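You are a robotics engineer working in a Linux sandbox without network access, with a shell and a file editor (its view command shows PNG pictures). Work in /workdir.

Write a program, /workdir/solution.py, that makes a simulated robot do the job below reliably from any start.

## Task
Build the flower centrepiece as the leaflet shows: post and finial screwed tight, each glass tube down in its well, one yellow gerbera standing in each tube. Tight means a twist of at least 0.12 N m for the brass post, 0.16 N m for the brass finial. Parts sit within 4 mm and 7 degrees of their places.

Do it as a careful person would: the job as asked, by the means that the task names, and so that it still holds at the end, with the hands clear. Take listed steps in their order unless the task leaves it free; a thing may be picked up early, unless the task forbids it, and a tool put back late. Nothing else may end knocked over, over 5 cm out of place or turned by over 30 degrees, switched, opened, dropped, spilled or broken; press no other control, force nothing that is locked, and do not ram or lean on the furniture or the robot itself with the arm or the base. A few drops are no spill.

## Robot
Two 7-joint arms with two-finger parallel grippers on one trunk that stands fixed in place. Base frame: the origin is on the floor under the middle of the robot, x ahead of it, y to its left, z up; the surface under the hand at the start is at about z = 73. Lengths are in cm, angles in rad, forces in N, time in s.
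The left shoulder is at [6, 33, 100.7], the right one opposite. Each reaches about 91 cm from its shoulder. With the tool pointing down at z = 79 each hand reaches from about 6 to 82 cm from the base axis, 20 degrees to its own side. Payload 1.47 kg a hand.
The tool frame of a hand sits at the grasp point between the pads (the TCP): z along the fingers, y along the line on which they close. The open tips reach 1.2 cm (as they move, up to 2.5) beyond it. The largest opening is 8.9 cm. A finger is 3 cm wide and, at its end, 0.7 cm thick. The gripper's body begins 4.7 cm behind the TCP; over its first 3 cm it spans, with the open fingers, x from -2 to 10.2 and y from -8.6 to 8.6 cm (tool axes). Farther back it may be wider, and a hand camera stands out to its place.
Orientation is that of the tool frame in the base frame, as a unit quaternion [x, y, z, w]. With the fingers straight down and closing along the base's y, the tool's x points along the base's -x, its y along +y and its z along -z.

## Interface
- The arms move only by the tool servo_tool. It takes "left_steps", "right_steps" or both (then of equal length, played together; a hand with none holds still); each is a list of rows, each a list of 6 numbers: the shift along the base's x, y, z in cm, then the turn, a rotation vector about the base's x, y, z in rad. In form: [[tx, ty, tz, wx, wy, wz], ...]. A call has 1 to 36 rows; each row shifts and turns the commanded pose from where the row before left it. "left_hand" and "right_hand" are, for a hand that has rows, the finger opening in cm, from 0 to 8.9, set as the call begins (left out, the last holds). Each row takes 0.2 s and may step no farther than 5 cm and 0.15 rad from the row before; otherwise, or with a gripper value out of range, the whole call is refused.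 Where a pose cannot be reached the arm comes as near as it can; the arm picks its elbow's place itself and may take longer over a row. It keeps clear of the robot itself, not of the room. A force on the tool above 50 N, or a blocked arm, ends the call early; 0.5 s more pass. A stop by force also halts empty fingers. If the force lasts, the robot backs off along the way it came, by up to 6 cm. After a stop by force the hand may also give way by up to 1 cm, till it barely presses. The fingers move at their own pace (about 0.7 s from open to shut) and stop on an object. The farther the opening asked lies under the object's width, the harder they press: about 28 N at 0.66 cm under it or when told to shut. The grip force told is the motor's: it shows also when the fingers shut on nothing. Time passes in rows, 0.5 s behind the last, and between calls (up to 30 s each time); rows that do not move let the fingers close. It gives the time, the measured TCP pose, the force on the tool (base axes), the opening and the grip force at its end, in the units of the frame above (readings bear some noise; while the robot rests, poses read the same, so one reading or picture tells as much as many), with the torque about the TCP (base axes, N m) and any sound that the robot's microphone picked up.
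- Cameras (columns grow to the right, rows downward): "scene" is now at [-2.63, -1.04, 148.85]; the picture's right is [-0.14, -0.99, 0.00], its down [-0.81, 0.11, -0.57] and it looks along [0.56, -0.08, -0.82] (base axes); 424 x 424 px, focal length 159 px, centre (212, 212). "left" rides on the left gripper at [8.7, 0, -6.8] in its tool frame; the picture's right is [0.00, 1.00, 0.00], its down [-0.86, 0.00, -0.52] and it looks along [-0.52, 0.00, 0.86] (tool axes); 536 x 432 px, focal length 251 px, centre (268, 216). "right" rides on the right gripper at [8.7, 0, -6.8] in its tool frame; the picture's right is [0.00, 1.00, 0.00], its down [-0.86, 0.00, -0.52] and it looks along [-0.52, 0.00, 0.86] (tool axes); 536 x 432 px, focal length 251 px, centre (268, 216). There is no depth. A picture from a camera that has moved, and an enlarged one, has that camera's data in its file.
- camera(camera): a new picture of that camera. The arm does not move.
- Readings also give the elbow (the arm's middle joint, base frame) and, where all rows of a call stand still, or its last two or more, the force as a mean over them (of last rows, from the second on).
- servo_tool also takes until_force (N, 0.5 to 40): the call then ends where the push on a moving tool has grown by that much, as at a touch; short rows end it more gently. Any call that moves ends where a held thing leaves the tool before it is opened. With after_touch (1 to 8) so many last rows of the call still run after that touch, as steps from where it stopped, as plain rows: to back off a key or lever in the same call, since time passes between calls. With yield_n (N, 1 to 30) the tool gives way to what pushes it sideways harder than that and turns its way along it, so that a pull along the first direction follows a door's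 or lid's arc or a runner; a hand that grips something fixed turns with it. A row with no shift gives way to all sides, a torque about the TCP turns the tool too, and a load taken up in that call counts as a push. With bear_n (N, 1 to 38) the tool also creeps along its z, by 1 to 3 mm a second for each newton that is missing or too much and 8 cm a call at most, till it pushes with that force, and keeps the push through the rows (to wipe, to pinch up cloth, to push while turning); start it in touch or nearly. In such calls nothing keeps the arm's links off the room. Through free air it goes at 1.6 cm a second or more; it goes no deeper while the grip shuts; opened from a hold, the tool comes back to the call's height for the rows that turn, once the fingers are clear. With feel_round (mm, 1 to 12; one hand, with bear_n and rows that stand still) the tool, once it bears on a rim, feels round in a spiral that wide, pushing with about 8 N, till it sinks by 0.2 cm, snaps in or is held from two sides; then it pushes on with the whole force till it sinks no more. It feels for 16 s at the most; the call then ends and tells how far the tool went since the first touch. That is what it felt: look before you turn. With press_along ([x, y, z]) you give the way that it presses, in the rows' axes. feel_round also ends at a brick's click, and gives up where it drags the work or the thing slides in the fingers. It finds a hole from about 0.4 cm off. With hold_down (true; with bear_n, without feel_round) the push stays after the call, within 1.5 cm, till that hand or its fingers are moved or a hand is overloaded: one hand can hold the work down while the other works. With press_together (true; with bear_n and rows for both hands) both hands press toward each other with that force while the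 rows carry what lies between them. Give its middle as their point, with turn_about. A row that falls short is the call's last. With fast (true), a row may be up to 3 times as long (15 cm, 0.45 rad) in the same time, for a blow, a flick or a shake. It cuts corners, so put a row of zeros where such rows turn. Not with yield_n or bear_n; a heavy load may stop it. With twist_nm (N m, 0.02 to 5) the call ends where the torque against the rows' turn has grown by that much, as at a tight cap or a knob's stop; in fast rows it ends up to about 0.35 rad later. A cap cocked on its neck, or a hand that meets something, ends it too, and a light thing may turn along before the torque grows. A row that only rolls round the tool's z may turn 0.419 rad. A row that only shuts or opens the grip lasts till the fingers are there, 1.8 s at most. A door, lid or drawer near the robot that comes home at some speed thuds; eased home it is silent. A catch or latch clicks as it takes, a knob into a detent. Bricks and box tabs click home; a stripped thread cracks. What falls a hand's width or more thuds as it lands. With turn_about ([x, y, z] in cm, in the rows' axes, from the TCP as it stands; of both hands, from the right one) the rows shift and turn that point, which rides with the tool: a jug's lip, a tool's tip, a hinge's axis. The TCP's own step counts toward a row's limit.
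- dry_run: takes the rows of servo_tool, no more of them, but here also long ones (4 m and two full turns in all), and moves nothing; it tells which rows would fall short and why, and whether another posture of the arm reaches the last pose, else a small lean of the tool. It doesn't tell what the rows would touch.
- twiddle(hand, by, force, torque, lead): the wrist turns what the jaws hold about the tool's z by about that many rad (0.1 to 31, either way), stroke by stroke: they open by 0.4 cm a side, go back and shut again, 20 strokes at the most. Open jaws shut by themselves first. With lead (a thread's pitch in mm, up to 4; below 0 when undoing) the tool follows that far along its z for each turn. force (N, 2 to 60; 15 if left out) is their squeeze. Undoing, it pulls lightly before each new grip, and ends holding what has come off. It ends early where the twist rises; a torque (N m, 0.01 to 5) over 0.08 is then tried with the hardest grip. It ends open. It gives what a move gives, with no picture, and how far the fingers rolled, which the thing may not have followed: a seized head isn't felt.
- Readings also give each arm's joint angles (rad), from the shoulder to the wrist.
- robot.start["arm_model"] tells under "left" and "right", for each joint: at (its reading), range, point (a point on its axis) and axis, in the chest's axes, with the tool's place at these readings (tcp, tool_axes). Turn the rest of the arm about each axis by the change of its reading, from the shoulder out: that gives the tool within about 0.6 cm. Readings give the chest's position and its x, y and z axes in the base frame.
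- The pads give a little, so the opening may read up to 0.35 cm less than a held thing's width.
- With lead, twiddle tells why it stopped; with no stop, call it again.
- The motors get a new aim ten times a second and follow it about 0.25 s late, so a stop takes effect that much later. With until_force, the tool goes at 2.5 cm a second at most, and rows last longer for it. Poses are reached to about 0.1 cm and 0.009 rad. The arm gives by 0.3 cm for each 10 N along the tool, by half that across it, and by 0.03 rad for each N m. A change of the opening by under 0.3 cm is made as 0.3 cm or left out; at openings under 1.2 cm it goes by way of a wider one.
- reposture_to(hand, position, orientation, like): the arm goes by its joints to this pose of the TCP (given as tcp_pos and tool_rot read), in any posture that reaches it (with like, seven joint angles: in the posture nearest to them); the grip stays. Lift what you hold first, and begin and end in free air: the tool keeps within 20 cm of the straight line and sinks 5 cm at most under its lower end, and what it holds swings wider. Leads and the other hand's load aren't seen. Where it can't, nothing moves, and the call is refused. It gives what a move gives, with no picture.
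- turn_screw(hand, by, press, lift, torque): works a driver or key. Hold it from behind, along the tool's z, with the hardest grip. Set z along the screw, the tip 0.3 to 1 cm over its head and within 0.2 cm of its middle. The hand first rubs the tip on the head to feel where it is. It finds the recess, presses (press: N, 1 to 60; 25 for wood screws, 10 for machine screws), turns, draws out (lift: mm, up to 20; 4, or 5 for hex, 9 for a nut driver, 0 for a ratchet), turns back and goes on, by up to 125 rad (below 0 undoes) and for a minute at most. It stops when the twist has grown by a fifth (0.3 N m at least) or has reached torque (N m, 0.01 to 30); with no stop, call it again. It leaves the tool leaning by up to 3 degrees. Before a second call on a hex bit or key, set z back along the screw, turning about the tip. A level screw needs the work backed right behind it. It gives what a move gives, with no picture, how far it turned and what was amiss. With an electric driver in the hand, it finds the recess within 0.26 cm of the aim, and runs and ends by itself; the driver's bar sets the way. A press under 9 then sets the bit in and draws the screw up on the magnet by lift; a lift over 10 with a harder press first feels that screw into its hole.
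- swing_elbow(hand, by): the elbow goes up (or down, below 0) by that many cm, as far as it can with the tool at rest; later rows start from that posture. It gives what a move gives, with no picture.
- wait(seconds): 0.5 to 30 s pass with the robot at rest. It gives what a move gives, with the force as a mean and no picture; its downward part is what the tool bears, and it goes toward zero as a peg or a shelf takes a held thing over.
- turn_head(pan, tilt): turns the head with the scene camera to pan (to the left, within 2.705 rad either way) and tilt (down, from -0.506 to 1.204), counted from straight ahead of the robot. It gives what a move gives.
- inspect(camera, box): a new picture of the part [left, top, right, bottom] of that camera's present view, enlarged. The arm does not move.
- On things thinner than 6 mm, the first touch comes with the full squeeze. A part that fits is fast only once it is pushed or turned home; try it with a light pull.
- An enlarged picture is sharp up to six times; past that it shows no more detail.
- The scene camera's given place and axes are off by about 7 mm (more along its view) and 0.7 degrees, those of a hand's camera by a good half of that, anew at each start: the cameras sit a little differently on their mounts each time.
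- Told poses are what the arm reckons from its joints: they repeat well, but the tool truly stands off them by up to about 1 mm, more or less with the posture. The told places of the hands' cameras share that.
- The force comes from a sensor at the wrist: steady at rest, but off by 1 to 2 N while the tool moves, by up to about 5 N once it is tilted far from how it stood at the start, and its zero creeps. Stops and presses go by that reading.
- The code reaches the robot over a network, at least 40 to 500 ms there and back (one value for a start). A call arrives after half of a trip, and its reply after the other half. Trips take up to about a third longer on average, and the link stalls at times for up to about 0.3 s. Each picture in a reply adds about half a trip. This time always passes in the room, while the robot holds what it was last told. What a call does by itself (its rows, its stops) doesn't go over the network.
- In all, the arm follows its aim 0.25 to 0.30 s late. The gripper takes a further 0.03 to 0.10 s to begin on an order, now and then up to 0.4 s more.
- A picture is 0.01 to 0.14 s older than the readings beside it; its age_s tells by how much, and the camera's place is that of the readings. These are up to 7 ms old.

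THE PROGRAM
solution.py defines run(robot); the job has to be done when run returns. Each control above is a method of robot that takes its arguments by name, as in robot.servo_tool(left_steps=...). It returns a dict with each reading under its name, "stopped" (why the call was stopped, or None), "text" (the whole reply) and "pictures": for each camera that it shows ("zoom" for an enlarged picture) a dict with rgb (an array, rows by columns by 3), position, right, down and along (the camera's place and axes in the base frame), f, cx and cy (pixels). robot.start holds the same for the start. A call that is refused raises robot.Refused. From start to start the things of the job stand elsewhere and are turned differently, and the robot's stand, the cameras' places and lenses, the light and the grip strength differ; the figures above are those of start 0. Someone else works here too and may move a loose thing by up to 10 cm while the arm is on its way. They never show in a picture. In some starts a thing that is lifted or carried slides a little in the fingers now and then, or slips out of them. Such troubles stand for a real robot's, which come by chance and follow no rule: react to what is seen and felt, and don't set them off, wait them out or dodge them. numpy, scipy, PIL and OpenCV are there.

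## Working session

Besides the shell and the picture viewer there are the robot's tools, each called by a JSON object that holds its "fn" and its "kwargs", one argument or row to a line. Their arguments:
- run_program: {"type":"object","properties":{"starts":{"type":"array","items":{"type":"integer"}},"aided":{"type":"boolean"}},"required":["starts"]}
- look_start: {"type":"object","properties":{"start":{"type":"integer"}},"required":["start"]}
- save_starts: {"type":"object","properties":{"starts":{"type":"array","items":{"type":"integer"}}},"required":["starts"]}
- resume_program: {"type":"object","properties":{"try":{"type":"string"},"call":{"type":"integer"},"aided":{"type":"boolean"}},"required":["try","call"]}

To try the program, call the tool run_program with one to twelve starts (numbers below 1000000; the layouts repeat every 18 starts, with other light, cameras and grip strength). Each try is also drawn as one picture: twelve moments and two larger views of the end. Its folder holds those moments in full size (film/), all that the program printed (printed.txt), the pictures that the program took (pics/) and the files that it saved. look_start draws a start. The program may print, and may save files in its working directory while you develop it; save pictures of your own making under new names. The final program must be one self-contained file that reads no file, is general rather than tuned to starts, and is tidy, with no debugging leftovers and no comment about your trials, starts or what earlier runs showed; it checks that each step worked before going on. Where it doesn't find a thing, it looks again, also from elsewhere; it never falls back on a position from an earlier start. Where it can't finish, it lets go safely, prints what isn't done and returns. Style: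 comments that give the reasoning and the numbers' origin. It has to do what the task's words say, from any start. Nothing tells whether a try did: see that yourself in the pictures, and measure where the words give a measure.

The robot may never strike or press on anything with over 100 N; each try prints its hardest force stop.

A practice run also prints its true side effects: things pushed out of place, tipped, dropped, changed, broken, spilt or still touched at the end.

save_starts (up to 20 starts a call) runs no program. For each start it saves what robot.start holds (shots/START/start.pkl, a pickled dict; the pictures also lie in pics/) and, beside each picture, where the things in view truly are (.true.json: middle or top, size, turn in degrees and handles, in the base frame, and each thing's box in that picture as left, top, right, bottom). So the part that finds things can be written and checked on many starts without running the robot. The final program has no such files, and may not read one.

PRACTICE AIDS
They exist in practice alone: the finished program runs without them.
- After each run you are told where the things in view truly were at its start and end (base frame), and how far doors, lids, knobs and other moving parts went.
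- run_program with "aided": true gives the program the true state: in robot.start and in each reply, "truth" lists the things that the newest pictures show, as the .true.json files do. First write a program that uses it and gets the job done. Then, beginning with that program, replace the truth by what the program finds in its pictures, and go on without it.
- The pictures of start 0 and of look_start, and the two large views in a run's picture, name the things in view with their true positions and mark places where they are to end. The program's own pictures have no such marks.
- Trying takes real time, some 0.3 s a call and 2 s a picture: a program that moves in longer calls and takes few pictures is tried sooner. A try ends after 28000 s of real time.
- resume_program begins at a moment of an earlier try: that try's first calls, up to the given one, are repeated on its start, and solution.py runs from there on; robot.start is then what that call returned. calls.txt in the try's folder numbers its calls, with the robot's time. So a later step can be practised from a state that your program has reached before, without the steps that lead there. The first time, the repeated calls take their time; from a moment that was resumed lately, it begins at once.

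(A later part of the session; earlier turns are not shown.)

```bash
cd /workdir; cat src/p8*.py
```

```text
# Twists in N m, as the wrist feels them.  The post's thread stiffens to about 0.21 and then meets a stop.
# It must go right onto that stop, or the finial would turn it on, and the holder's rings with it.
# The finial gets nearly twice the task's least.
FIRST_TWIST, POST_TWIST, FINIAL_TWIST = 0.06, 0.27, 0.3
LEAST_TWIST = {"post": 0.12, "finial": 0.16}
TWIST_NOISE = 0.04
PITCH = 1.0  # mm; both threads
# How far a part slides onto its stud before the thread begins.
POST_SLIDE, FINIAL_SLIDE = 0.9, 0.4
ATTEMPTS, MOST_SETBACKS = 5, 20  # in a row, and in all


class Job(Worker):
    """The leaflet's steps."""

    surveyed = checked = False

    def upright_places(self, load, base, axis=UP):
        return [(abs(yaw) / 200, tipped(load.standing(base, yaw), base, axis), None)
                for yaw in np.arange(-120.0, 121.0, 15.0)]

    def seat(self, places, mouth):
        """Lower the right hand's load into its place, which it begins to enter at the mouth's height."""
        arm = self.right
        self.travel(arm, places(arm.load), legs=2)
        self.see_foot(arm)
        pose = arm.nearest(places(arm.load))
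        placed = arm.load.at(pose)
        arm.go(shifted(pose, (mouth + 1.2 - placed.base[2]) * placed.axis), step=2.0)
        arm.settle()
        # A light touch stops at a chamfer, a steady push takes it past, and feeling round finds a missed hole.
        push = {"bear_n": 7.0, "press_along": [0.0, 0.0, -1.0]}
        for aid in (None, push, dict(push, feel_round=3.0), push):
            if aid:
                reply = arm.servo([[0] * 6] * 5, **aid)
                arm.rebase()
                note("feel", len(aid), reply["stopped"], (arm.tcp - pose[:3]).round(2), arm.force)
            if not aid or arm.tcp[2] - pose[2] > 0.25:
                touched = arm.move(shifted(arm.pose, (pose[2] - 0.6 - arm.pose[2]) * placed.axis), 0.4, until_force=4.0)
                arm.rest()
                note("seat", bool(touched), (arm.tcp - pose[:3]).round(2), arm.force)
            arm.check_load()
            if arm.tcp[2] - pose[2] < 0.25:
                break
        # A part that has slid in the fingers bears early.  It is safe to let go once it is well past the mouth.
        if not touched or not -0.3 < arm.tcp[2] - pose[2] < 0.7 * (mouth - placed.base[2]):
            raise Setback(f"the {placed.name} does not go into its place")
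        self.let_go(arm)

    def put_on(self, kind, places, mouth):
        self.fetch(self.right, kind, places)
        self.seat(places, mouth)
        self.scene.stacked += 1
        if kind is Holder:
            self.scene.foot.twist = 0.0
        self.right.rise(6.0)

    def put_post(self):
        def places(load):
            return self.upright_places(load, at_height(self.scene.foot.base, FOOT_STUD_TOP - POST_SLIDE))

        self.put_on(Post, places, FOOT_STUD_TOP)

    def put_holder(self):
        def places(load):
            foot = self.scene.foot
            aligned = foot.angle - load.at(load.standing(foot.base, 0.0)).angle + 72.0 * np.arange(5)
            return [(abs(wrap(yaw)) / 200, load.standing(at_height(foot.base, POST_TOP), yaw), None) for yaw in aligned]

        self.put_on(Holder, places, FOOT_TOP + POST_LENGTH)
        self.align_holder()

    def put_finial(self):
        def places(load):
            return self.upright_places(load, at_height(self.scene.foot.base, FOOT_TOP + POST_LENGTH - FINIAL_SLIDE))

        self.put_on(Finial, places, FOOT_TOP + POST_LENGTH)

    def come_onto(self, part, tips):
        """Bring the open fingers down round a part of the stack, with their tips at this height."""
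        arm, scene = self.right, self.scene
        opening = opening_for(part)

        def goals():
            point = at_height(scene.foot.base, tips + tip_length(2 * part.radius))
            return [(abs(yaw) / 100, pose_at(point, yaw), None) for yaw in (0.0, 30.0, -30.0, 60.0, -60.0)]

        self.travel(arm, goals(), opening, legs=2)
        self.see_foot(arm)
        goal = arm.nearest(goals())
        arm.go(shifted(goal, 5.5 * UP), opening=opening)
        arm.go(shifted(goal, 0.8 * UP), until_force=6.0)
        arm.settle()
        arm.go(goal, step=0.4, until_force=6.0)

    def lift_off(self, part):
        self.right.grip(opening_for(part))
        self.right.rise(6.0)

    def twiddle(self, by, twist):
        """Turn what is between the right fingers by so many rad; returns whether the twist was reached first."""
        arm = self.right
        reply = arm.update(self.robot.twiddle(hand=arm.side, by=by, torque=twist, lead=float(np.copysign(PITCH, by))))
        arm.rebase()
        note("twiddle", by, twist, reply["stopped"], reply.get("fingers rolled"), arm.pose.round(2))
        return "rose to the torque" in (reply["stopped"] or "")

    def run_down(self, part):
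        """Run a part down its thread, some 25 to 40 rad, till it begins to bind."""
        if not any(self.twiddle(31.0, FIRST_TWIST) for _ in range(4)):
            self.lift_off(part)
            raise Setback(f"the {part.name} does not take on its thread")

    def wrench(self, part, twist):
        """Turn a part on with the hardest grip, in small steps, feeling the twist at rest after each."""
        arm = self.right
        if not arm.chain.follow(arm.joints, between(arm.pose, turned_by(arm.pose, -60.0), 1.0)):
            arm.go(turned_by(arm.pose, 70.0), opening=opening_for(part))
        arm.rest()
        zero, felt = arm.torque[2], []
        if abs(arm.grip(0.0) - 2 * part.radius) > 0.45:
            self.lift_off(part)
            raise Setback(f"the {part.name} is not between the fingers")
        # The thread binds within 45 degrees.  A weak grip slips before the full twist, which does no harm.
        while len(felt) < 18 and sum(one > twist for one in felt) < 2:
            arm.go(turned_by(arm.pose, -3.0))
            arm.rest()
            felt.append(arm.torque[2] - zero)
        note("wrench", np.round(felt, 2), arm.force)
        self.lift_off(part)
        return sorted(felt)[-2] > LEAST_TWIST[part.name] + TWIST_NOISE

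    def tighten_post(self):
        for _ in range(3):
            self.come_onto(Post, FOOT_TOP + 3.0)
            self.run_down(Post)
            if self.wrench(Post, POST_TWIST):
                self.scene.fast = 1
                return
        raise Setback("the post does not come tight")

    def align_holder(self):
        """Turn the loose holder till its rings are over the wells."""
        arm = self.right
        for _ in range(3):
            if abs(self.look_at_holder()) < 1.0:
                return
            self.come_onto(Holder, POST_TOP + RING_HEIGHT + 0.2)
            arm.grip(0.0)
            arm.go(turned_by(arm.pose, -self.scene.foot.twist))
            self.scene.foot.twist = 0.0
            self.lift_off(Holder)

    def tighten_finial(self):
        # The rings are checked while the finial barely binds: undoing it once it is tight would undo the post.
        for last in (False, False, False, True):
            self.come_onto(Finial, HUB_TOP + 1.1)
            self.run_down(Finial)
            self.lift_off(Finial)
            aligned = abs(self.look_at_holder()) < 1.6
            self.come_onto(Finial, HUB_TOP + 0.7)
            if not aligned and not last:
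                self.twiddle(-1.5, FINIAL_TWIST)
                self.lift_off(Finial)
                self.align_holder()
            elif self.wrench(Finial, FINIAL_TWIST):
                self.scene.fast = 3
                self.look_at_holder()
                return
        raise Setback("the finial does not come tight")

    def look_at_holder(self):
        """Measure the foot and the holder on it from above; returns how far the rings are turned from the wells."""
        foot = self.scene.foot
        view = self.look(self.right, at_height(foot.base, POST_TOP), FOOT_R + 0.5)
        # The holder may have turned by more than a fit can follow: first find its dark spokes.
        brightness, hub = view.tones()[..., 2].copy(), at_height(foot.base, POST_TOP + RING_HEIGHT)
        foot.twist = min(np.arange(-36.0, 36.0, 4.0), key=lambda twist: np.nanmean(
            view.read(brightness, np.linspace(hub, five_places(hub, foot.angle + twist), 12)[4:8])))
        self.see_foot(self.right, view)
        return self.scene.foot.twist

    def put_tube(self):
        arm, scene = self.right, self.scene
        well = min(set(range(5)) - scene.tubes)

        def places(load):
            tube = scene.foot.tube(well)
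            return self.upright_places(load, tube.base, tube.axis)

        self.fetch(arm, Tube, places)
        self.seat(places, POST_TOP + RING_HEIGHT)
        scene.tubes.add(well)
        arm.rise(6.0)
        self.see_tube(well, arm.photo(*scene.foot.tube(well).sight()))
        if well not in scene.tubes:
            raise Setback("the tube is not seen down in its well")

    def watch(self):
        """Put the right camera where it sees the left hand's work from the side."""
        target = at_height(self.scene.foot.base, TUBE_TOP + 8.0)
        goals = [(abs(yaw + 125) / 40 + abs(lean + 20) / 30, viewpoint(target, 34.0, yaw, lean), None)
                 for yaw in (-125.0, -110.0, -140.0, -95.0) for lean in (-20.0, -10.0, 0.0)]
        if not any(alike(pose, self.right.pose) for _, pose, _ in goals):
            self.home(self.left)
            self.travel(self.right, goals, OPEN)

    def flower_places(self, load, wells):
        """Poses with the stem upright and as deep in a tube as the fingers allow."""
        goals, obstacles = [], self.scene.obstacles(without=self.scene.loose)
        for rank, well in enumerate(wells):
            flower = self.scene.foot.flower(well)
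            for way in np.arange(-95.0, 16.0, 5.0):  # of the fingers; these keep the hand side on to the right camera
                pose = load.standing(flower.base, way + load.grip.turn)
                pose = shifted(pose, max(TUBE_TOP + 0.42 - hand_corners(pose, 0.0)[:16, 2].min(), 0.0) * UP)
                leant = tipped(pose, flower.base, flower.axis)
                if all(hand_room(shifted(leant, -back * fingers(leant)), load.grip.opening, obstacles) > 0.2
                       for back in (0.0, 3.0, 6.5)):
                    goals.append((3.0 * rank + abs(way + 40) / 80, pose, well))
        return goals

    def see_stem(self):
        """Measure how the flower sits in the left hand, from the side."""
        load, pose = self.left.load, self.left.measured()
        axes = tool_axes(*pose[3:])

        def held(change):
            axis = Rotation.from_rotvec([0.0, change[2], 0.0]).apply(load.axis)
            return load.base + load.grip.height * (load.axis - axis) + [change[0], 0.0, change[1]], axis

        def shape(change):
            base, axis = held(change)
            return Flower(pose[:3] + axes @ base, axes @ axis).shape(load.grip.height - 3.0)

        view = self.right.photo(load.at(pose).at(5.0), 8.0)
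        change, shares = fit([view], shape, np.zeros(3), [1.0, 0.6, 0.15], (2.0, 1.0, 0.5, 0.25, 0.15))
        note("stem", change.round(3), shares.round(2))
        if shares.mean() < 0.45:
            raise Setback("the stem is not to be seen under the left hand")
        load.base, load.axis = held(change)

    def put_flower(self):
        arm, scene = self.left, self.scene
        self.watch()
        self.see_foot(self.right)
        # The farthest tube comes first, so that the hand never reaches past a standing flower.
        wells = sorted(scene.tubes - scene.flowers, key=lambda well: -apart(scene.foot.tube(well).base, arm.shoulder))
        self.fetch(arm, Flower, lambda load: self.flower_places(load, wells[:1]))
        _, well = self.travel(arm, self.flower_places(arm.load, wells), legs=2)
        arm.settle()
        self.see_stem()
        pose = arm.nearest(self.flower_places(arm.load, [well]))
        above = TUBE_TOP + 1.5 - arm.load.at(pose).base[2]
        arm.go(shifted(pose, (arm.pose[2] - pose[2]) * UP))
        arm.go(shifted(pose, above * UP), step=2.0)
        arm.settle()
        stopped = arm.move(pose, step=0.5, until_force=4.0)
        note("plant", stopped, (arm.tcp - pose[:3]).round(2), pose.round(1), arm.force)
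        arm.check_load()
        if arm.tcp[2] - pose[2] > 2.5:
            raise Setback("the stem does not go into its tube")
        flower = scene.foot.flower(well)
        arm.move(arm.unwrapped(tipped(arm.pose, flower.base, flower.axis)), step=0.2, until_force=3.0)
        self.let_go(arm)
        scene.flowers.add(well)
        arm.go(shifted(arm.pose, -6.5 * fingers(arm.pose)), step=1.0)
        self.home(arm)
        if not has_flower(scene.foot.tube(well), [self.right.photo(flower.at(HEAD_AT), 6.0)]):
            raise Setback("the flower is not seen standing in its tube")

    def last_look(self):
        foot = self.scene.foot
        self.home(self.left)
        view = self.look(self.right, at_height(foot.base, WELL_BOTTOM + HEAD_AT), 11.0)
        if not all(has_flower(foot.tube(well), [view]) for well in range(5)):
            raise Setback("a tube has no flower standing in it")
        self.checked = True

    def clear_hands(self):
        """Put back what the hands hold and move them out of the way."""
        for arm in (self.left, self.right):
            arm.rest()
            arm.rebase()
            if arm.load and arm.holds():
                try:
                    self.set_down(arm, [(0.0, arm.load.taken_at, None)])
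                except Setback:  # it slipped on the way, or its old place is out of reach
                    if arm.holds():
                        self.set_down(arm, self.resting_places(arm, arm.load))
            arm.load = None
            self.home(arm)

    def to_do(self):
        """The names and the methods of the steps that are left, in the leaflet's order."""
        scene = self.scene
        steps = [(scene.stacked < 1, "post on the foot", self.put_post),
                 (scene.fast < 1, "post tight", self.tighten_post),
                 (scene.stacked < 2, "holder on the post", self.put_holder),
                 (scene.stacked < 3, "finial on the post", self.put_finial),
                 (scene.fast < 3, "finial tight", self.tighten_finial)]
        steps += [(len(scene.tubes) < count, f"tube {count}", self.put_tube) for count in range(1, 6)]
        steps += [(len(scene.flowers) < count, f"flower {count}", self.put_flower) for count in range(1, 6)]
        steps += [(not self.checked, "last look", self.last_look)]
        return [(name, step) for left, name, step in steps if left]

    def build(self):
        in_a_row = setbacks = 0
        while self.to_do() and in_a_row < ATTEMPTS and setbacks < MOST_SETBACKS:
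            try:
                if not self.surveyed:
                    self.clear_hands()
                    self.survey()
                    self.surveyed = True
                name, step = self.to_do()[0]
                note("STEP", name)
                step()
                in_a_row = 0
            except (Setback, self.robot.Refused) as setback:
                print(f"Setback: {setback}.")
                in_a_row, setbacks, self.surveyed = in_a_row + 1, setbacks + 1, False
        for _ in range(2):
            with contextlib.suppress(Setback, self.robot.Refused):
                self.clear_hands()
        left = [name for name, _ in self.to_do()]
        print(f"Not done: {', '.join(left)}." if left else "The centrepiece is built.")


def note(*words):
    pass


def run(robot):
    Job(robot).build()
```

```bash
cd /workdir; cat src/p5*.py
```

```text
SEARCH_LOW, SEARCH_HIGH = (20.0, -75.0), (92.0, 50.0)  # the top that the hands can reach


def round_edges(plan, views, z, radius):
    """Per cell: how well the pictures show an edge running round it at this height and radius."""
    votes, seen = sum(np.array(ring_votes(plan, *edges(plan, view, z, 0.3), radius, 0.15)) for view in views)
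    return votes / (seen + 0.5)


def find_foot(views, ring_z=FOOT_TOP, ring_r=WELL_R):
    """The foot: a big round edge with five small ones inside, its wells or the holder's rings."""
    plan = Plan(SEARCH_LOW, SEARCH_HIGH, 0.2)
    five, angle = five_fold(plan, round_edges(plan, views, ring_z, ring_r))
    # The foot scores 0.3 to 0.6 here, and nothing else above 0.2.
    for cell in plan.peaks(np.minimum(round_edges(plan, views, FOOT_TOP, FOOT_R), 2 * five), 0.2, FOOT_R):
        return Foot(plan.point(cell, TABLE), angle[cell])
    return None


def find_holder(views, foot):
    """The holder as five dark rings: flat on the table, or else each at a height of its own."""
    plan = Plan(SEARCH_LOW, SEARCH_HIGH, 0.2)
    for levels in (np.array([TABLE]), np.arange(TABLE, POST_TOP + 3.0, 0.6)):
        votes = np.array([round_edges(plan, views, z + RING_HEIGHT / 2, RING_OUT) for z in levels])
        # A tilt draws the rings closer together in the plan.
        five, angle = five_fold(plan, ndimage.maximum_filter(votes.max(0), 1 if len(levels) == 1 else 3))
        for cell in plan.peaks(five, 0.25, 2.0)[:5]:  # on the table it scores 0.5 to 0.6, and nothing else above 0.2
            holder = Holder(plan.point(cell, TABLE), angle[cell])
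            rings = holder.rings(0.0) - holder.base
            near = ndimage.maximum_filter(votes, (1, 3, 3))[(slice(None), *plan.index(holder.rings(0.0)))]
            weights = near.max(0).clip(0.01)[:, None] ** 2
            slope_x, slope_y, z = np.linalg.lstsq(np.c_[rings[:, :2], np.ones(5)] * weights,
                                                  levels[near.argmax(0), None] * weights, rcond=None)[0][:, 0]
            holder = Holder(at_height(holder.base, z), holder.angle, np.array([-slope_x, -slope_y, 1.0]))
            holder, shares = refine(holder, best_views(views, holder.base), stereo=len(levels) > 1)
            note("holder", holder.base.round(2), holder.axis.round(2), five[cell].round(2), shares.round(2))
            wells = apart(holder.base, foot.base) < 1.0 and holder.base[2] < FOOT_TOP + 0.5
            if np.median(shares) > 0.5 and not wells:
                return holder
    return None


def find_standing_tubes(views):
    """Likely tubes with their scores, best first: dark rings that line up at the height of a rim."""
    plan = Plan(SEARCH_LOW, SEARCH_HIGH, 0.1)
    score = np.zeros(plan.x.shape)
    for z in (TABLE + TUBE_LENGTH, TABLE + TUBE_LENGTH + 0.5):  # on the table, or in the wooden stand
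        total = weight = 0
        for view in views:
            votes, seen = ring_votes(plan, *dark_lines(plan, view, z), (TUBE_R + TUBE_BORE_R) / 2, 0.1)
            # A rim is dark only from above.  The root lets no single picture carry the vote.
            steep = np.clip((view.steepness(plan.x, plan.y, z) - 0.72) / 0.2, 0, 1)
            total, weight = total + steep * np.sqrt(np.maximum(votes * seen, 0)), weight + steep * seen
        score = np.maximum(score, (total / (weight + 0.35)) ** 2)
    return [(Tube(plan.point(cell, TABLE)), score[cell]) for cell in plan.peaks(score, 0.2, 2 * TUBE_R - 0.2)]


def find_lying_tubes(views, table):
    """Likely lying tubes, best first: two faint parallel edges, between which the glass greys the table's blue."""
    plan = Plan(SEARCH_LOW, SEARCH_HIGH, 0.15)
    field = redness = weight = 0
    for view in views:
        one, seen = edges(plan, view, TABLE + TUBE_R, 0.1)
        steep = np.clip(view.steepness(plan.x, plan.y, TABLE) - 0.7, 0, 1) * seen
        red = np.clip(view.lay(view.tones(), plan, TABLE + TUBE_R)[..., 0], -0.3, 0.1)
        field, redness, weight = field + one * steep, redness + np.nan_to_num(red) * steep, weight + steep
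    field, redness = field / (weight + 0.1), redness / (weight + 1e-6)
    clear = redness < table[0] / 4
    x, y = plan.offsets(TUBE_LENGTH / 2 + 1.0)
    score, angle = np.zeros(plan.x.shape), np.zeros(plan.x.shape)
    for turn in np.arange(0.0, 180.0, 6.0):
        cos, sin = heading(turn)[:2]
        along, across = x * cos + y * sin, y * cos - x * sin

        def strip(image, side, width, ends=(-TUBE_LENGTH / 2, TUBE_LENGTH / 2)):
            kernel = (np.abs(across - side) < width / 2) & (along > min(ends)) & (along < max(ends))
            return correlate(image, kernel / kernel.sum())

        lengthwise = -(field * np.exp(-2j * np.radians(turn))).real
        votes = np.array([strip(lengthwise, side, 0.6, (0.0, end))
                          for side in (-1.15, 1.15) for end in (-TUBE_LENGTH / 2, TUBE_LENGTH / 2)])
        votes = (votes.min(0) + votes.mean(0)) / 2 * (votes.min(0) > 0.03) * strip(clear, 0.0, 2.0) ** 3
        inside, beside = (np.minimum(strip(redness, -side, 0.8), strip(redness, side, 0.8)) for side in (0.5, 2.2))
        votes *= np.clip((inside - beside) / 0.02, 0.2, 1.0)
        angle[votes > score] = turn
        score = np.maximum(score, votes)
    return [(Tube(plan.point(cell, TABLE + TUBE_R) - TUBE_LENGTH / 2 * heading(angle[cell]), heading(angle[cell])),
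             score[cell]) for cell in plan.peaks(score, 0.12, 4.0)]


def openness(tube, view):
    """How a lying tube's top end looks from along its axis: a dark ring, up to 1, is open; a dark disc, to -1, closed."""
    brightness = view.tones()[..., 2].copy()
    rings, discs = [], []
    for along, aside in itertools.product(np.arange(-0.8, 0.81, 0.1), np.arange(-0.15, 0.16, 0.05)):
        end = tube.at(TUBE_LENGTH + along) + aside * np.cross(UP, tube.axis)
        inside, wall, outside = (view.read(brightness, circle(end, radius, tube.axis))
                                 for radius in (TUBE_BORE_R - 0.3, (TUBE_BORE_R + TUBE_R) / 2, TUBE_R + 0.2))
        rings.append(np.mean(wall < np.minimum(inside, outside) - 0.15))
        discs.append(np.mean(inside < np.percentile(np.nan_to_num(outside), 70) - 0.4))
    note("end", max(rings).round(2), np.median(discs).round(2))
    return max(rings) - np.median(discs)


class Volume:
    """The space over the table, with the colours that the survey's pictures give each voxel.

    A voxel that all pictures show as gold or green lies in a thing of that
    colour; one through which some picture shows the table is empty.
    """

    def __init__(self, views, table):
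        self.plan = Plan(SEARCH_LOW, SEARCH_HIGH, 0.3)
        self.levels = np.arange(TABLE + 0.2, TABLE + 13.0, 0.4)
        counts = np.zeros((len(self.levels), *self.plan.x.shape, 4), np.float32)
        for view in views:
            tones = view.tones()
            bare = (np.linalg.norm(tones[..., :2] - table[:2], axis=-1) < 0.085) & (tones[..., 2] > table[2] - 0.9)
            masks = np.dstack([is_gold(tones), is_green(tones), bare, np.isfinite(tones[..., 0])]).astype(np.float32)
            for count, z in zip(counts, self.levels):
                count += np.nan_to_num(view.lay(masks, self.plan, z))
        gold, green, self.bare, self.seen = np.moveaxis(counts, -1, 0)
        self.gold = (gold > 0.7 * self.seen) & (self.seen > 1.5)
        self.green = (green > 0.55 * self.seen) & (self.seen > 1.5)

    def points(self, mask):
        level, row, column = np.nonzero(mask)
        return np.c_[self.plan.x[row, column], self.plan.y[row, column], self.levels[level]]

    def blobs(self, mask, least):
        """The points of each lump that has enough voxels."""
        labels, count = ndimage.label(ndimage.binary_dilation(mask), np.ones((3, 3, 3)))
        points = self.points(mask)
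        lumps = (points[labels[mask] == label] for label in range(1, count + 1))
        return [lump for lump in lumps if len(lump) >= least]

    def ground(self, things):
        """Maps of the bare table and of the height of all that is not one of these things."""
        plan = self.plan
        bare = self.bare[0] > 0.9
        heights = np.cumprod(self.bare < 0.9, axis=0).sum(0) * 0.4
        heights[heights > 12.5] = 27.0  # taller than the volume: as tall as a leaflet

        # The table reaches as far as its colour does.  What hides its far part is a leaflet,
        # which leans back by 36 degrees.
        body = ndimage.binary_opening(bare, np.ones((5, 5)))
        labels, _ = ndimage.label(body)
        body = labels == np.bincount(labels[body]).argmax()
        across = body.sum(0) * plan.cell > 8.0
        near = np.percentile(np.where(body, plan.x, np.inf).min(0)[across], 20)
        on_table = (plan.x > near + 0.6) & ndimage.binary_erosion(across, iterations=3)[None]
        far = np.where(body, plan.x, -np.inf).max(0)
        heights = np.where(plan.x > far, np.minimum((plan.x - far) * 1.4, 27.0), heights) * on_table
        for thing in things:
            footprint = np.ones(plan.x.shape, bool)
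            points = thing.surface()
            footprint[plan.index(points[points[:, 2] < thing.lowest() + 2.2])] = False
            under = ndimage.distance_transform_edt(footprint) * plan.cell < 1.0
            heights[under] = np.minimum(heights[under], max(thing.lowest() - TABLE - 0.5, 0.0))
        return bare & on_table, ndimage.grey_opening(heights, (3, 3))


def principal(points):
    """The middle of a lump, its long direction, and its extent along that."""
    centre = points.mean(0)
    direction = np.linalg.svd(points - centre, full_matrices=False)[2][0]
    along = (points - centre) @ direction
    return centre + direction * (along.max() + along.min()) / 2, direction, float(np.ptp(along))


def along_line(points, origin, direction, width):
    """Those of the points that lie near a line and within a flower's length of its origin, and how far along."""
    along = (points - origin) @ direction
    near = (np.linalg.norm(points - origin - along[:, None] * direction, axis=1) < width) & (np.abs(along) < HEAD_AT)
    return points[near], along[near]


def find_flowers(views, volume, foot):
    """The loose flowers: straight green lumps that point at a gold one, the head."""
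    flowers, green, gold = [], volume.points(volume.green), volume.points(volume.gold)
    for lump in sorted(volume.blobs(volume.green, 30), key=len, reverse=True):
        centre, direction, length = principal(lump)
        if length < 3.0 or any(len(along_line(lump, one.middle, one.axis, 0.7)[0]) > len(lump) / 2 for one in flowers):
            continue
        # Where a stem crosses its rest, the wood dims its green and cuts the lump in two.
        centre, direction, length = principal(along_line(green, centre, direction, 0.9)[0])
        petals = along_line(gold, centre, direction, 2.0)[1]
        petals = petals[(np.abs(petals) > length / 2 - 2.0) & (np.abs(petals) < HEAD_AT + 2.0 - length / 2)]
        if length < 6.0 or len(petals) < 20:
            continue
        axis = direction * np.sign(np.median(petals))
        guess = Flower(centre + direction * np.median(petals) - HEAD_AT * axis, axis)
        flower, shares = refine(guess, best_views(views, centre), (1.0, 0.6, 0.3, 0.15), stereo=True)
        planted = flower.axis[2] > 0.97 and any(apart(flower.at(8.0), well) < TUBE_R for well in foot.wells(0.0))
        if shares[0] > 0.4 and not planted:
            flowers.append(flower)
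    return flowers


def head_score(tube, views):
    """How well a head shows over a tube, from 0 to 1: a dark heart amid petals, yellow or bleached by glare."""
    top = tube.at(TUBE_FLOOR + FLOWER_LENGTH - 0.3)
    plan = Plan(top - 5.0, top + 5.0, 0.1)
    radii = np.hypot(*plan.offsets(2.3))
    ring, heart = (radii > 1.0) & (radii < 2.3), radii < 0.4
    scores = []
    for view in best_views(views, top, 3):
        redness, yellowness, brightness = np.moveaxis(view.lay(view.tones(), plan, top[2]), -1, 0)
        glare = view.lay(view.rgb[..., 0].astype(np.float32), plan, top[2]) > 235
        petals = correlate(((yellowness > 0.4) | glare) & (redness > -0.15), ring / ring.sum())
        contrast = correlate(np.nan_to_num(brightness, nan=4.0), ring / ring.sum() - heart / heart.sum())
        brown = correlate(redness + yellowness > 0.25, heart / heart.sum())  # unlike the black holder
        # A stem that leans as far as its tube allows has its head 1.9 cm off the middle.
        scores.append((petals * brown * np.clip(contrast / 0.3, 0, 1))[np.hypot(plan.x - top[0], plan.y - top[1]) < 2.3].max())
    return float(np.median(scores)) if scores else 0.0


def has_flower(tube, views):
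    note("head", round(head_score(tube, views), 2))
    return head_score(tube, views) > 0.65


def finial_attitudes(spot):
    """The ways a finial can rest: upright, on its head, on its band, or on the band's edge and one of its ends."""
    axes = [heading(way) * np.cos(rise) + UP * np.sin(rise)
            for rise in np.radians([0.0, 21.0, -44.0]) for way in np.arange(0.0, 360.0, 30.0)]
    return [Finial.resting(spot, axis) for axis in [UP, -UP] + axes]


def best_fit(guesses, views):
    """The one of these guesses that the pictures bear out best, refined, and its share of matched outline."""
    best = (guesses[0], 0.0)
    for guess in guesses:
        thing, shares = refine(guess, views)
        best = max(best, (thing, shares.mean()), key=lambda fitted: fitted[1])
        if best[1] > 0.9:
            break
    return best


def find_brass(views, volume, flowers, foot):
    """The loose post and finial, each as the gold lump and attitude that fits it best."""
    best = {}
    for lump in volume.blobs(volume.gold, 60):
        centre, direction, length = principal(lump * [1, 1, 0])
        taken = [foot.base] + [flower.at(HEAD_AT) for flower in flowers]
        if length > 10.0 or lump[:, 2].min() > TABLE + 3.5 or any(apart(centre, point) < 1.2 for point in taken):
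            continue
        floor = FOOT_TOP if apart(centre, foot.base) < FOOT_R else TABLE
        spot = at_height(lump.mean(0), floor)
        if length > 4.2:
            guesses = [Post(spot + POST_R * UP - way * POST_BODY / 2, way) for way in (direction, -direction)]
        else:
            guesses = [Post(spot)] + finial_attitudes(spot)[:14]
        thing, share = best_fit(guesses, best_views(views, spot))
        if share > best.get(thing.name, (0.45, None))[0]:
            best[thing.name] = (share, thing)
    return {name: thing for name, (_, thing) in best.items()}
```

```bash
cd /workdir; cat src/p2*.py src/p3*.py src/p4*.py
```

```text
QUIET = 12.0  # added to all colours, this keeps the grain of dark parts small in their ratios


class View:
    """A picture with the place of the camera that took it."""

    def __init__(self, picture, arm):
        self.arm, self.gap = arm, arm.gap
        self.rgb = picture["rgb"]
        self.told_place = picture["position"] - arm.offset
        self.told_axes = unit(np.array([picture["right"], picture["down"], picture["along"]]))
        self.focal = picture["f"]
        self.centre = np.array([picture["cx"], picture["cy"]]) - 0.5

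    def camera(self, mount=None):
        """The camera's true place and axes (as rows)."""
        mount = self.arm.mount if mount is None else mount
        return (self.told_place + mount[:3] @ self.told_axes,
                Rotation.from_rotvec(mount[3:]).as_matrix() @ self.told_axes)

    def project(self, points, mount=None):
        place, axes = self.camera(mount)
        local = (points - place) @ axes.T
        return local[..., :2] / np.maximum(local[..., 2:], 0.5) * self.focal + self.centre

    def scale(self, point):
        """Pixels per cm at this point."""
        place, axes = self.camera()
        return self.focal / max((point - place) @ axes[2], 0.5)

    def smooth(self, blur=0.8):
        """The picture with the foot's marble as neutral, and NaN on the hand's own fingers."""
        image = cv2.GaussianBlur(self.rgb.astype(np.float32), (0, 0), blur) / self.arm.white
        hidden = np.zeros(image.shape[:2], np.uint8)
        to_base = CAMERA_AXES.T @ self.told_axes
        for box in hand_boxes(self.gap)[:-4]:
            corners = np.array(list(itertools.product(*(box.reshape(3, 2) + [-0.25, 0.25]))))
            pixels = self.project((corners - CAMERA_AT) @ to_base + self.told_place)
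            cv2.fillConvexPoly(hidden, cv2.convexHull(pixels.round().astype(np.int32)), 1)
        image[hidden > 0] = np.nan
        return image + QUIET

    def tones(self):
        """Redness, yellowness and brightness, as logarithms: shade then changes only the last."""
        red, green, blue = np.moveaxis(np.log(self.smooth()), -1, 0)
        return np.dstack([red - green, green - blue, (red + green + blue) / 3])

    def read(self, image, points):
        """The image's values where it shows these points; NaN outside it."""
        return resample(image, self.project(np.asarray(points).reshape(1, -1, 3)))[0].reshape(
            np.shape(points)[:-1] + image.shape[2:])

    def lay(self, image, plan, z):
        """The image as it falls on a plan at height z; NaN outside it."""
        place, axes = self.camera()
        lens = np.array([[self.focal, 0, self.centre[0]], [0, self.focal, self.centre[1]], [0, 0, 1]])
        grid = np.array([[0, plan.cell, 0], [plan.cell, 0, 0], plan.point((0, 0), z) - place]).T
        return cv2.warpPerspective(image, lens @ axes @ grid, plan.x.shape[::-1], borderValue=(np.nan,) * 4,
                                   flags=cv2.INTER_LINEAR | cv2.WARP_INVERSE_MAP)

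    def steepness(self, x, y, z):
        """The cosine of the angle between the vertical and the ray to a point."""
        place = self.camera()[0]
        return (place[2] - z) / np.sqrt((place[0] - x) ** 2 + (place[1] - y) ** 2 + (place[2] - z) ** 2)

    def shows(self, point):
        """Whether a point is in the picture and not behind the fingers."""
        return bool(np.isfinite(self.read(self.smooth(), point)).all())


def resample(image, pixels):
    return cv2.remap(image, pixels.astype(np.float32), None, cv2.INTER_LINEAR, borderValue=(np.nan,) * 4)


# Redness and yellowness with the marble as neutral: brass (0.2, 1.0), petals (0.3, 1.5),
# wood (0.2, 0.3) to (0.35, 0.55), stems (-0.25, 0.4).
def is_gold(tones):
    return (tones[..., 1] - tones[..., 0] > 0.45) & (tones[..., 0] > -0.03)


def is_green(tones):
    return (tones[..., 0] < -0.12) & (tones[..., 1] > 0.14)


class Plan:
    """A grid over a level rectangle, on which pictures are laid to compare them."""

    def __init__(self, low, high, cell):
        self.cell = cell
        self.x, self.y = np.meshgrid(np.arange(low[0], high[0], cell), np.arange(low[1], high[1], cell), indexing="ij")

    def index(self, points):
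        """The cells under these points, as an index into a map."""
        cells = np.round((np.asarray(points)[..., :2] - [self.x[0, 0], self.y[0, 0]]) / self.cell).astype(int)
        return tuple(np.moveaxis(np.clip(cells, 0, np.array(self.x.shape) - 1), -1, 0))

    def offsets(self, radius):
        """The x and y of a square kernel's cells."""
        span = np.arange(-int(radius / self.cell) - 1, int(radius / self.cell) + 2) * self.cell
        return np.meshgrid(span, span, indexing="ij")

    def moved(self, field, shift):
        """A map that holds at each cell the field's value at that cell plus the shift."""
        matrix = np.float32([[1, 0, -shift[1] / self.cell], [0, 1, -shift[0] / self.cell]])
        return cv2.warpAffine(field, matrix, field.shape[::-1])

    def peaks(self, score, least, spacing):
        """The cells of the score's peaks, best first."""
        score, cells = np.nan_to_num(score), []
        while score.max() > least and len(cells) < 12:
            cell = np.unravel_index(score.argmax(), score.shape)
            cells.append(cell)
            score = np.where(np.hypot(self.x - self.x[cell], self.y - self.y[cell]) < spacing, 0, score)
        return cells

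    def point(self, cell, z):
        return np.array([self.x[cell], self.y[cell], z])


def directions(field, faint):
    """Level a field of edges or lines, and tell where it is seen.

    Each is a complex number of twice its normal's angle, so that it reads alike
    from either side.  Its size is brought near 1 once it is well above faint:
    a clear edge then counts no less than a glaring one.
    """
    seen = np.isfinite(field)
    field = np.where(seen, field, 0)
    return field / (np.abs(field) + faint), seen.astype(np.float32)


def edges(plan, view, z, faint):
    """The edges in the plane at height z; faint is a contrast per cm."""
    flat = view.lay(np.log(view.smooth()), plan, z)
    flat -= cv2.GaussianBlur(flat, (0, 0), 0.35 / plan.cell)  # takes out the soft slopes of shadows
    along_x, along_y = np.gradient(flat, plan.cell, axis=(0, 1))
    return directions(((along_x + 1j * along_y) ** 2).mean(-1), faint ** 2)


def dark_lines(plan, view, z):
    """The thin dark lines in the plane at height z, from the brightness's curvature."""
    flat = cv2.GaussianBlur(view.lay(np.log(view.smooth(0.6)).mean(-1), plan, z), (0, 0), 0.08 / plan.cell)
    along_x, along_y = np.gradient(flat, plan.cell)
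    (xx, xy), yy = np.gradient(along_x, plan.cell), np.gradient(along_y, plan.cell, axis=1)
    return directions((xx - yy + 2j * xy) * (xx + yy > 0), 1.5)


def correlate(image, kernel):
    return cv2.filter2D(image.astype(np.float32), -1, kernel.astype(np.float32), borderType=cv2.BORDER_CONSTANT)


def ring_votes(plan, field, seen, radius, width):
    """Per cell: how well edges run round it at this radius, and how much of that ring is seen."""
    x, y = plan.offsets(radius + 2 * width)
    ring = np.exp(-0.5 * ((np.hypot(x, y) - radius) / width) ** 2)
    ring /= ring.sum()
    angle = 2 * np.arctan2(y, x)
    return correlate(field.real, ring * np.cos(angle)) + correlate(field.imag, ring * np.sin(angle)), correlate(seen, ring)


def five_fold(plan, score):
    """The best mean of a score over five places on the wells' circle, and the angle that gives it."""
    angles = np.arange(0.0, 72.0, 2.0)
    best, angle = np.full(score.shape, -1.0), np.zeros(score.shape)
    for turn in angles:
        mean = sum(plan.moved(score, shift) for shift in five_places(np.zeros(3), turn)) / 5
        angle[mean > best] = turn
        best = np.maximum(best, mean)
    return best, angle


def five_places(centre, angle):
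    return centre + WELL_CIRCLE * heading(angle + 72.0 * np.arange(5))


# What sets a thing off from its surroundings, as weights on red, green and blue.
DARKER = np.array([-1.0, -1.0, -1.0]) / 3
WARMER = np.array([1.0, 0.3, -1.0])
YELLOWER = np.array([0.5, 0.5, -1.0])
GREENER = np.array([-0.5, 1.0, -0.5])


def circle(centre, radius, axis=UP, count=60):
    across = unit(np.cross(axis, UP if abs(axis[2]) < 0.9 else heading(0.0)))
    angle = np.linspace(0, 2 * np.pi, count, endpoint=False)[:, None]
    return centre + radius * (np.cos(angle) * across + np.sin(angle) * np.cross(axis, across))


def turned(base, axis, outline):
    """Points on a turned body, from its outline of (radius, height) pairs."""
    return np.concatenate([circle(base + height * axis, radius, axis, 36) for radius, height in outline])


class Trace:
    """Where one picture shows the edge of one convex body, near its expected outline."""

    COUNT = 48

    def __init__(self, view, smooth, body, cue, reach):
        corners = view.project(body)
        hull = cv2.convexHull(corners.astype(np.float32), returnPoints=False)[:, 0]
        sides = corners[np.roll(hull, -1)] - corners[hull]
        lengths = np.linalg.norm(sides, axis=1)
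        ends = np.cumsum(lengths)
        along = (np.arange(self.COUNT) + 0.5) / self.COUNT * ends[-1]
        side = np.searchsorted(ends, along)
        self.view, self.first, self.second = view, hull[side], np.roll(hull, -1)[side]
        self.blend = (1 - (ends[side] - along) / lengths[side])[:, None]
        self.normal = unit(sides[side])[:, ::-1] * [1, -1]
        self.scale = view.scale(body.mean(0))
        expected = self.outline(body)
        self.normal *= np.sign(((expected - expected.mean(0)) * self.normal).sum())

        # Read the colours along each normal, in half pixels from inside to outside.
        count = int(2 * max(reach * self.scale, 2.0))
        steps = np.arange(-count - 2, count + 3) / 2
        pixels = expected[:, None] + steps[None, :, None] * self.normal[:, None]
        colours = resample(smooth, pixels)
        self.visible = np.isfinite(colours).all((1, 2))
        colours = np.nan_to_num(colours, nan=1.0)
        drop = (colours[:, :-4] - colours[:, 4:]) / colours.mean(1, keepdims=True)
        strength = np.sqrt((drop ** 2).mean(-1)) if cue is None else drop @ cue
        steps = steps[2:-2]
        best = (strength * (1 - 0.4 * (steps / steps[-1]) ** 2)).argmax(1)
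        self.found = self.visible & (best > 0) & (best < len(steps) - 1) & (strength.max(1) > 0.025)
        best = np.clip(best, 1, len(steps) - 2)
        before, peak, after = (strength[np.arange(self.COUNT), best + k] for k in (-1, 0, 1))
        between_steps = np.clip((after - before) / np.maximum(4 * peak - 2 * before - 2 * after, 1e-6), -1, 1)
        self.edge = expected + (steps[best] + between_steps / 2)[:, None] * self.normal

    def outline(self, body, mount=None):
        return self.view.project(body[self.first] * (1 - self.blend) + body[self.second] * self.blend, mount)

    def misses(self, body, mount=None):
        """How far the body's outline lies outside each edge that was found, in pixels."""
        return ((self.outline(body, mount) - self.edge) * self.normal).sum(1)[self.found]


def fit(views, shape, guess, spread, reaches, calibrate=False):
    """Lay a shape's outlines on the edges in the pictures.

    shape turns the parameters into a list of (convex body, cue).  spread is how
    far each may stray from its guess, and reaches are the shrinking distances
    in which edges are sought.  To calibrate, the last six parameters are the
    camera's mount.  Returns the parameters and, per picture and body, the
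    share of the outline that has its edge where it should.
    """
    values = guess = np.array(guess, float)
    spread = np.array(spread, float)
    smooths = [view.smooth() for view in views]

    def trace(reach):
        if calibrate:
            views[0].arm.mount = values[-6:].copy()
        return [[Trace(view, smooth, body, cue, reach) for body, cue in shape(values)]
                for view, smooth in zip(views, smooths)]

    def misses(trial, traces, tolerance):
        bodies, mount = shape(trial), trial[-6:] if calibrate else None
        parts = [one.misses(body, mount) / max(tolerance * one.scale, 0.6)
                 for row in traces for one, (body, _) in zip(row, bodies)]
        # Stray edges weigh in by their logarithm only; the pull toward the guess stays a square.
        edges = np.concatenate(parts)
        return np.r_[np.sign(edges) * np.sqrt(np.log1p(edges ** 2)), (trial - guess) / spread]

    for reach in reaches:
        values = least_squares(misses, values, x_scale=spread, args=(trace(reach), reach / 5), max_nfev=12).x
    shares = [[(np.abs(one.misses(body)) < max(0.08 * one.scale, 1.0)).sum() / max(one.visible.sum(), one.COUNT / 2)
               for one, (body, _) in zip(row, shape(values))] for row in trace(0.3)]
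    return values, np.array(shares)


class Turned:
    """A part that is round about an axis, which runs from its base to its top."""

    slope = 0.0  # of its axis, when it lies on the table
    stereo = [1.0, 1.0, 0.5, 0.2, 0.1]  # its freedom when pictures from several places are to tell height and tilt too

    def __init__(self, base, axis=UP):
        self.base, self.axis = np.array(base, float), unit(np.array(axis, float))

    @classmethod
    def resting(cls, spot, axis):
        """The part with its middle over a spot and its lowest point at that spot's height."""
        thing = cls(spot - axis * cls.length / 2, axis)
        return cls(thing.base + (spot[2] - thing.lowest()) * UP, axis)

    @classmethod
    def lying(cls, spot, way):
        """The part on its side over a spot, with its top end toward a heading."""
        return cls.resting(spot, unit(heading(way) + cls.slope * UP))

    def at(self, height):
        return self.base + height * self.axis

    def lowest(self):
        return min(body[:, 2].min() for body in self.bodies())

    def end_for_end(self):
        return type(self)(self.at(self.length), -self.axis)

    @property
    def middle(self):
        return self.at(self.length / 2)

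    @property
    def upright(self):
        return self.axis[2] > 0.97

    @property
    def propped(self):
        """Whether it rests on something else than the bare table, so that its height and tilt are not known."""
        return self.lowest() > TABLE + 0.3 or 0.04 < abs(self.axis[2]) < 0.998

    def sight(self):
        """The middle and the radius of what a close look should show."""
        return self.middle, self.length / 2 + 1.5

    def bodies(self):
        return [turned(self.base, self.axis, outline) for outline in self.outlines]

    def shape(self):
        return [(body, YELLOWER) for body in self.bodies()]

    def surface(self):
        """Points all over the part, for keeping clear of it."""
        rings = []
        for outline in self.outlines:
            radii, heights = np.array(outline).T
            for height in np.linspace(heights[0], heights[-1], int(np.ptp(heights) / 0.8) + 2):
                radius = np.interp(height, heights, radii)
                rings.append(circle(self.at(height), radius, self.axis, int(radius * 8) + 2))
        return np.concatenate(rings)

    def freedom(self):
        """How far a fit may shift the part in x, y and z, swing it and tilt it (rad).

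        One picture tells little of the distance, so the height and the tilt are held.
        """
        return [1.0, 1.0, 0.005, 0.001 if self.upright else 0.3, 0.001]

    def varied(self, change):
        side = unit(np.cross(UP if abs(self.axis[2]) < 0.9 else heading(0.0), self.axis))
        axis = unit(self.axis + change[3] * side + change[4] * np.cross(self.axis, side))
        return type(self)(self.middle + change[:3] - axis * self.length / 2, axis)


class Post(Turned):
    name, length, radius = "post", POST_LENGTH, POST_R
    outlines = (((POST_R, 0.0), (POST_R, POST_BODY)), ((STUD_R, POST_BODY), (STUD_R, POST_LENGTH)))


class Finial(Turned):
    name, length, radius = "finial", FINIAL_HEIGHT, FINIAL_R
    outlines = (FINIAL_OUTLINE,)

    def freedom(self):
        """A fallen finial may lean on something."""
        return super().freedom() if self.upright else [1.0, 1.0, 0.05, 0.3, 0.1]


class Tube(Turned):
    name, length, radius = "tube", TUBE_LENGTH, TUBE_R
    outlines = (((TUBE_R, 0.0), (TUBE_R, TUBE_LENGTH)),)

    def shape(self):
        """From above a standing tube is a dark ring; a lying one shows faint sides."""
        if not self.upright:
            return [(self.bodies()[0], None)]
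        return [(circle(self.at(TUBE_LENGTH), TUBE_R), DARKER)]

    def sight(self):
        return (self.at(TUBE_LENGTH), 3.0) if self.upright else super().sight()

    def freedom(self):
        """The sharp rim does tell its height: the tube may stand on the table, in the stand or in a well."""
        return [1.0, 1.0, 0.4, 0.001, 0.001] if self.upright else super().freedom()


class Flower(Turned):
    name, length, radius = "flower", FLOWER_LENGTH, STEM_R
    upright, propped = False, True  # it can neither stand by itself nor lie flat
    slope = (HEAD_R - STEM_R) / HEAD_AT
    outlines = (((STEM_R, 0.0), (STEM_R, STEM_LENGTH)),
                ((STEM_R, STEM_LENGTH), (1.2, HEAD_AT - 0.1), (HEAD_R, HEAD_AT), (HEAD_R, FLOWER_LENGTH)))

    def shape(self, length=STEM_LENGTH):
        """The stem, and its end once more: that short edge alone tells the place along it."""
        return [(turned(self.base, self.axis, ((STEM_R, 0.0), (STEM_R, end))), GREENER) for end in (length, 1.0)]


class Holder:
    """The holder; its first ring lies at the given angle, before the tilt to its axis."""

    name, radius, upright = "holder", HUB_R, True
    stereo = [1.0, 1.0, 0.5, 8.0, 0.1, 0.1]

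    def __init__(self, base, angle, axis=UP):
        self.base = self.middle = np.array(base, float)
        self.angle, self.axis = float(angle), unit(axis)
        self.propped = self.base[2] > TABLE + 0.3

    def at(self, height):
        return self.base + height * self.axis

    def rings(self, height):
        return self.at(height) + five_places(np.zeros(3), self.angle) @ tilting(self.axis).T

    def lowest(self):
        return self.rings(0.0)[:, 2].min()

    def sight(self):
        return self.base, WELL_CIRCLE + RING_OUT + 1.0

    def shape(self):
        return [(turned(ring, self.axis, ((RING_OUT, 0.0), (RING_OUT, RING_HEIGHT))), DARKER) for ring in self.rings(0.0)]

    def surface(self):
        rings = self.rings(RING_HEIGHT)
        return np.concatenate([circle(ring, RING_OUT, self.axis, 16) for ring in rings]
                              + [np.linspace(self.at(RING_HEIGHT), ring, 8) for ring in rings]
                              + [circle(self.at(HUB_HEIGHT), HUB_R, self.axis, 12)])

    def freedom(self):
        return [1.0, 1.0, 0.03, 8.0, 0.001, 0.001]

    def varied(self, change):
        return Holder(self.base + change[:3], self.angle + change[3], self.axis + [*change[4:], 0.0])


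class Foot:
    """The foot, its first well at the given angle.  Once the holder is on, twist is how far it is turned from that."""

    name = "foot"

    def __init__(self, base, angle, twist=None):
        self.base, self.angle, self.twist = np.array(base, float), float(angle), twist

    def wells(self, z):
        return five_places(at_height(self.base, z), self.angle)

    def lowest(self):
        return TABLE

    def holder(self):
        return Holder(at_height(self.base, POST_TOP), self.angle + self.twist)

    def tube(self, index):
        """A tube as it stands in a well, led by its ring."""
        well = self.wells(WELL_BOTTOM)[index]
        return Tube(well, self.holder().rings(RING_HEIGHT / 2)[index] - well)

    def flower(self, index):
        """A flower as it stands in a tube, leaning outward and so away from the others."""
        tube, outward = self.tube(index), heading(self.angle + 72.0 * index)
        return Flower(tube.at(TUBE_FLOOR), tube.axis + np.radians(FLOWER_LEAN) * outward)

    def shape(self):
        """The top's rim, the five wells under their chamfers, and the rings over them."""
        return ([(circle(at_height(self.base, FOOT_TOP), FOOT_R, count=120), WARMER)]
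                + [(circle(well, WELL_R), None) for well in self.wells(FOOT_TOP - 0.15)]
                + ([] if self.twist is None else self.holder().shape()))

    def freedom(self):
        return [1.0, 1.0, 0.03, 8.0, 4.0]

    def varied(self, change):
        return Foot(self.base + change[:3], self.angle + change[3], None if self.twist is None else self.twist + change[4])

    def surface(self):
        top = at_height(self.base, FOOT_TOP)
        return np.concatenate([circle(top, radius, count=int(radius * 8)) for radius in np.arange(1.5, FOOT_R + 0.1)]
                              + [[at_height(top, FOOT_STUD_TOP)]])


def refine(thing, views, reaches=(0.6, 0.3, 0.15), stereo=False):
    """The thing as these pictures show it, and the share of each of its outlines that they bear out."""
    spread = thing.stereo if stereo else thing.freedom()
    change, shares = fit(views, lambda trial: thing.varied(trial).shape(), np.zeros(len(spread)), spread, reaches)
    return thing.varied(change), shares.mean(0)


def best_views(views, point, count=4):
    """Those of the pictures that show a point most nearly from above."""
    ranked = sorted(views, key=lambda view: -view.steepness(*point))
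    return list(itertools.islice((view for view in ranked if view.shows(point)), count))
```

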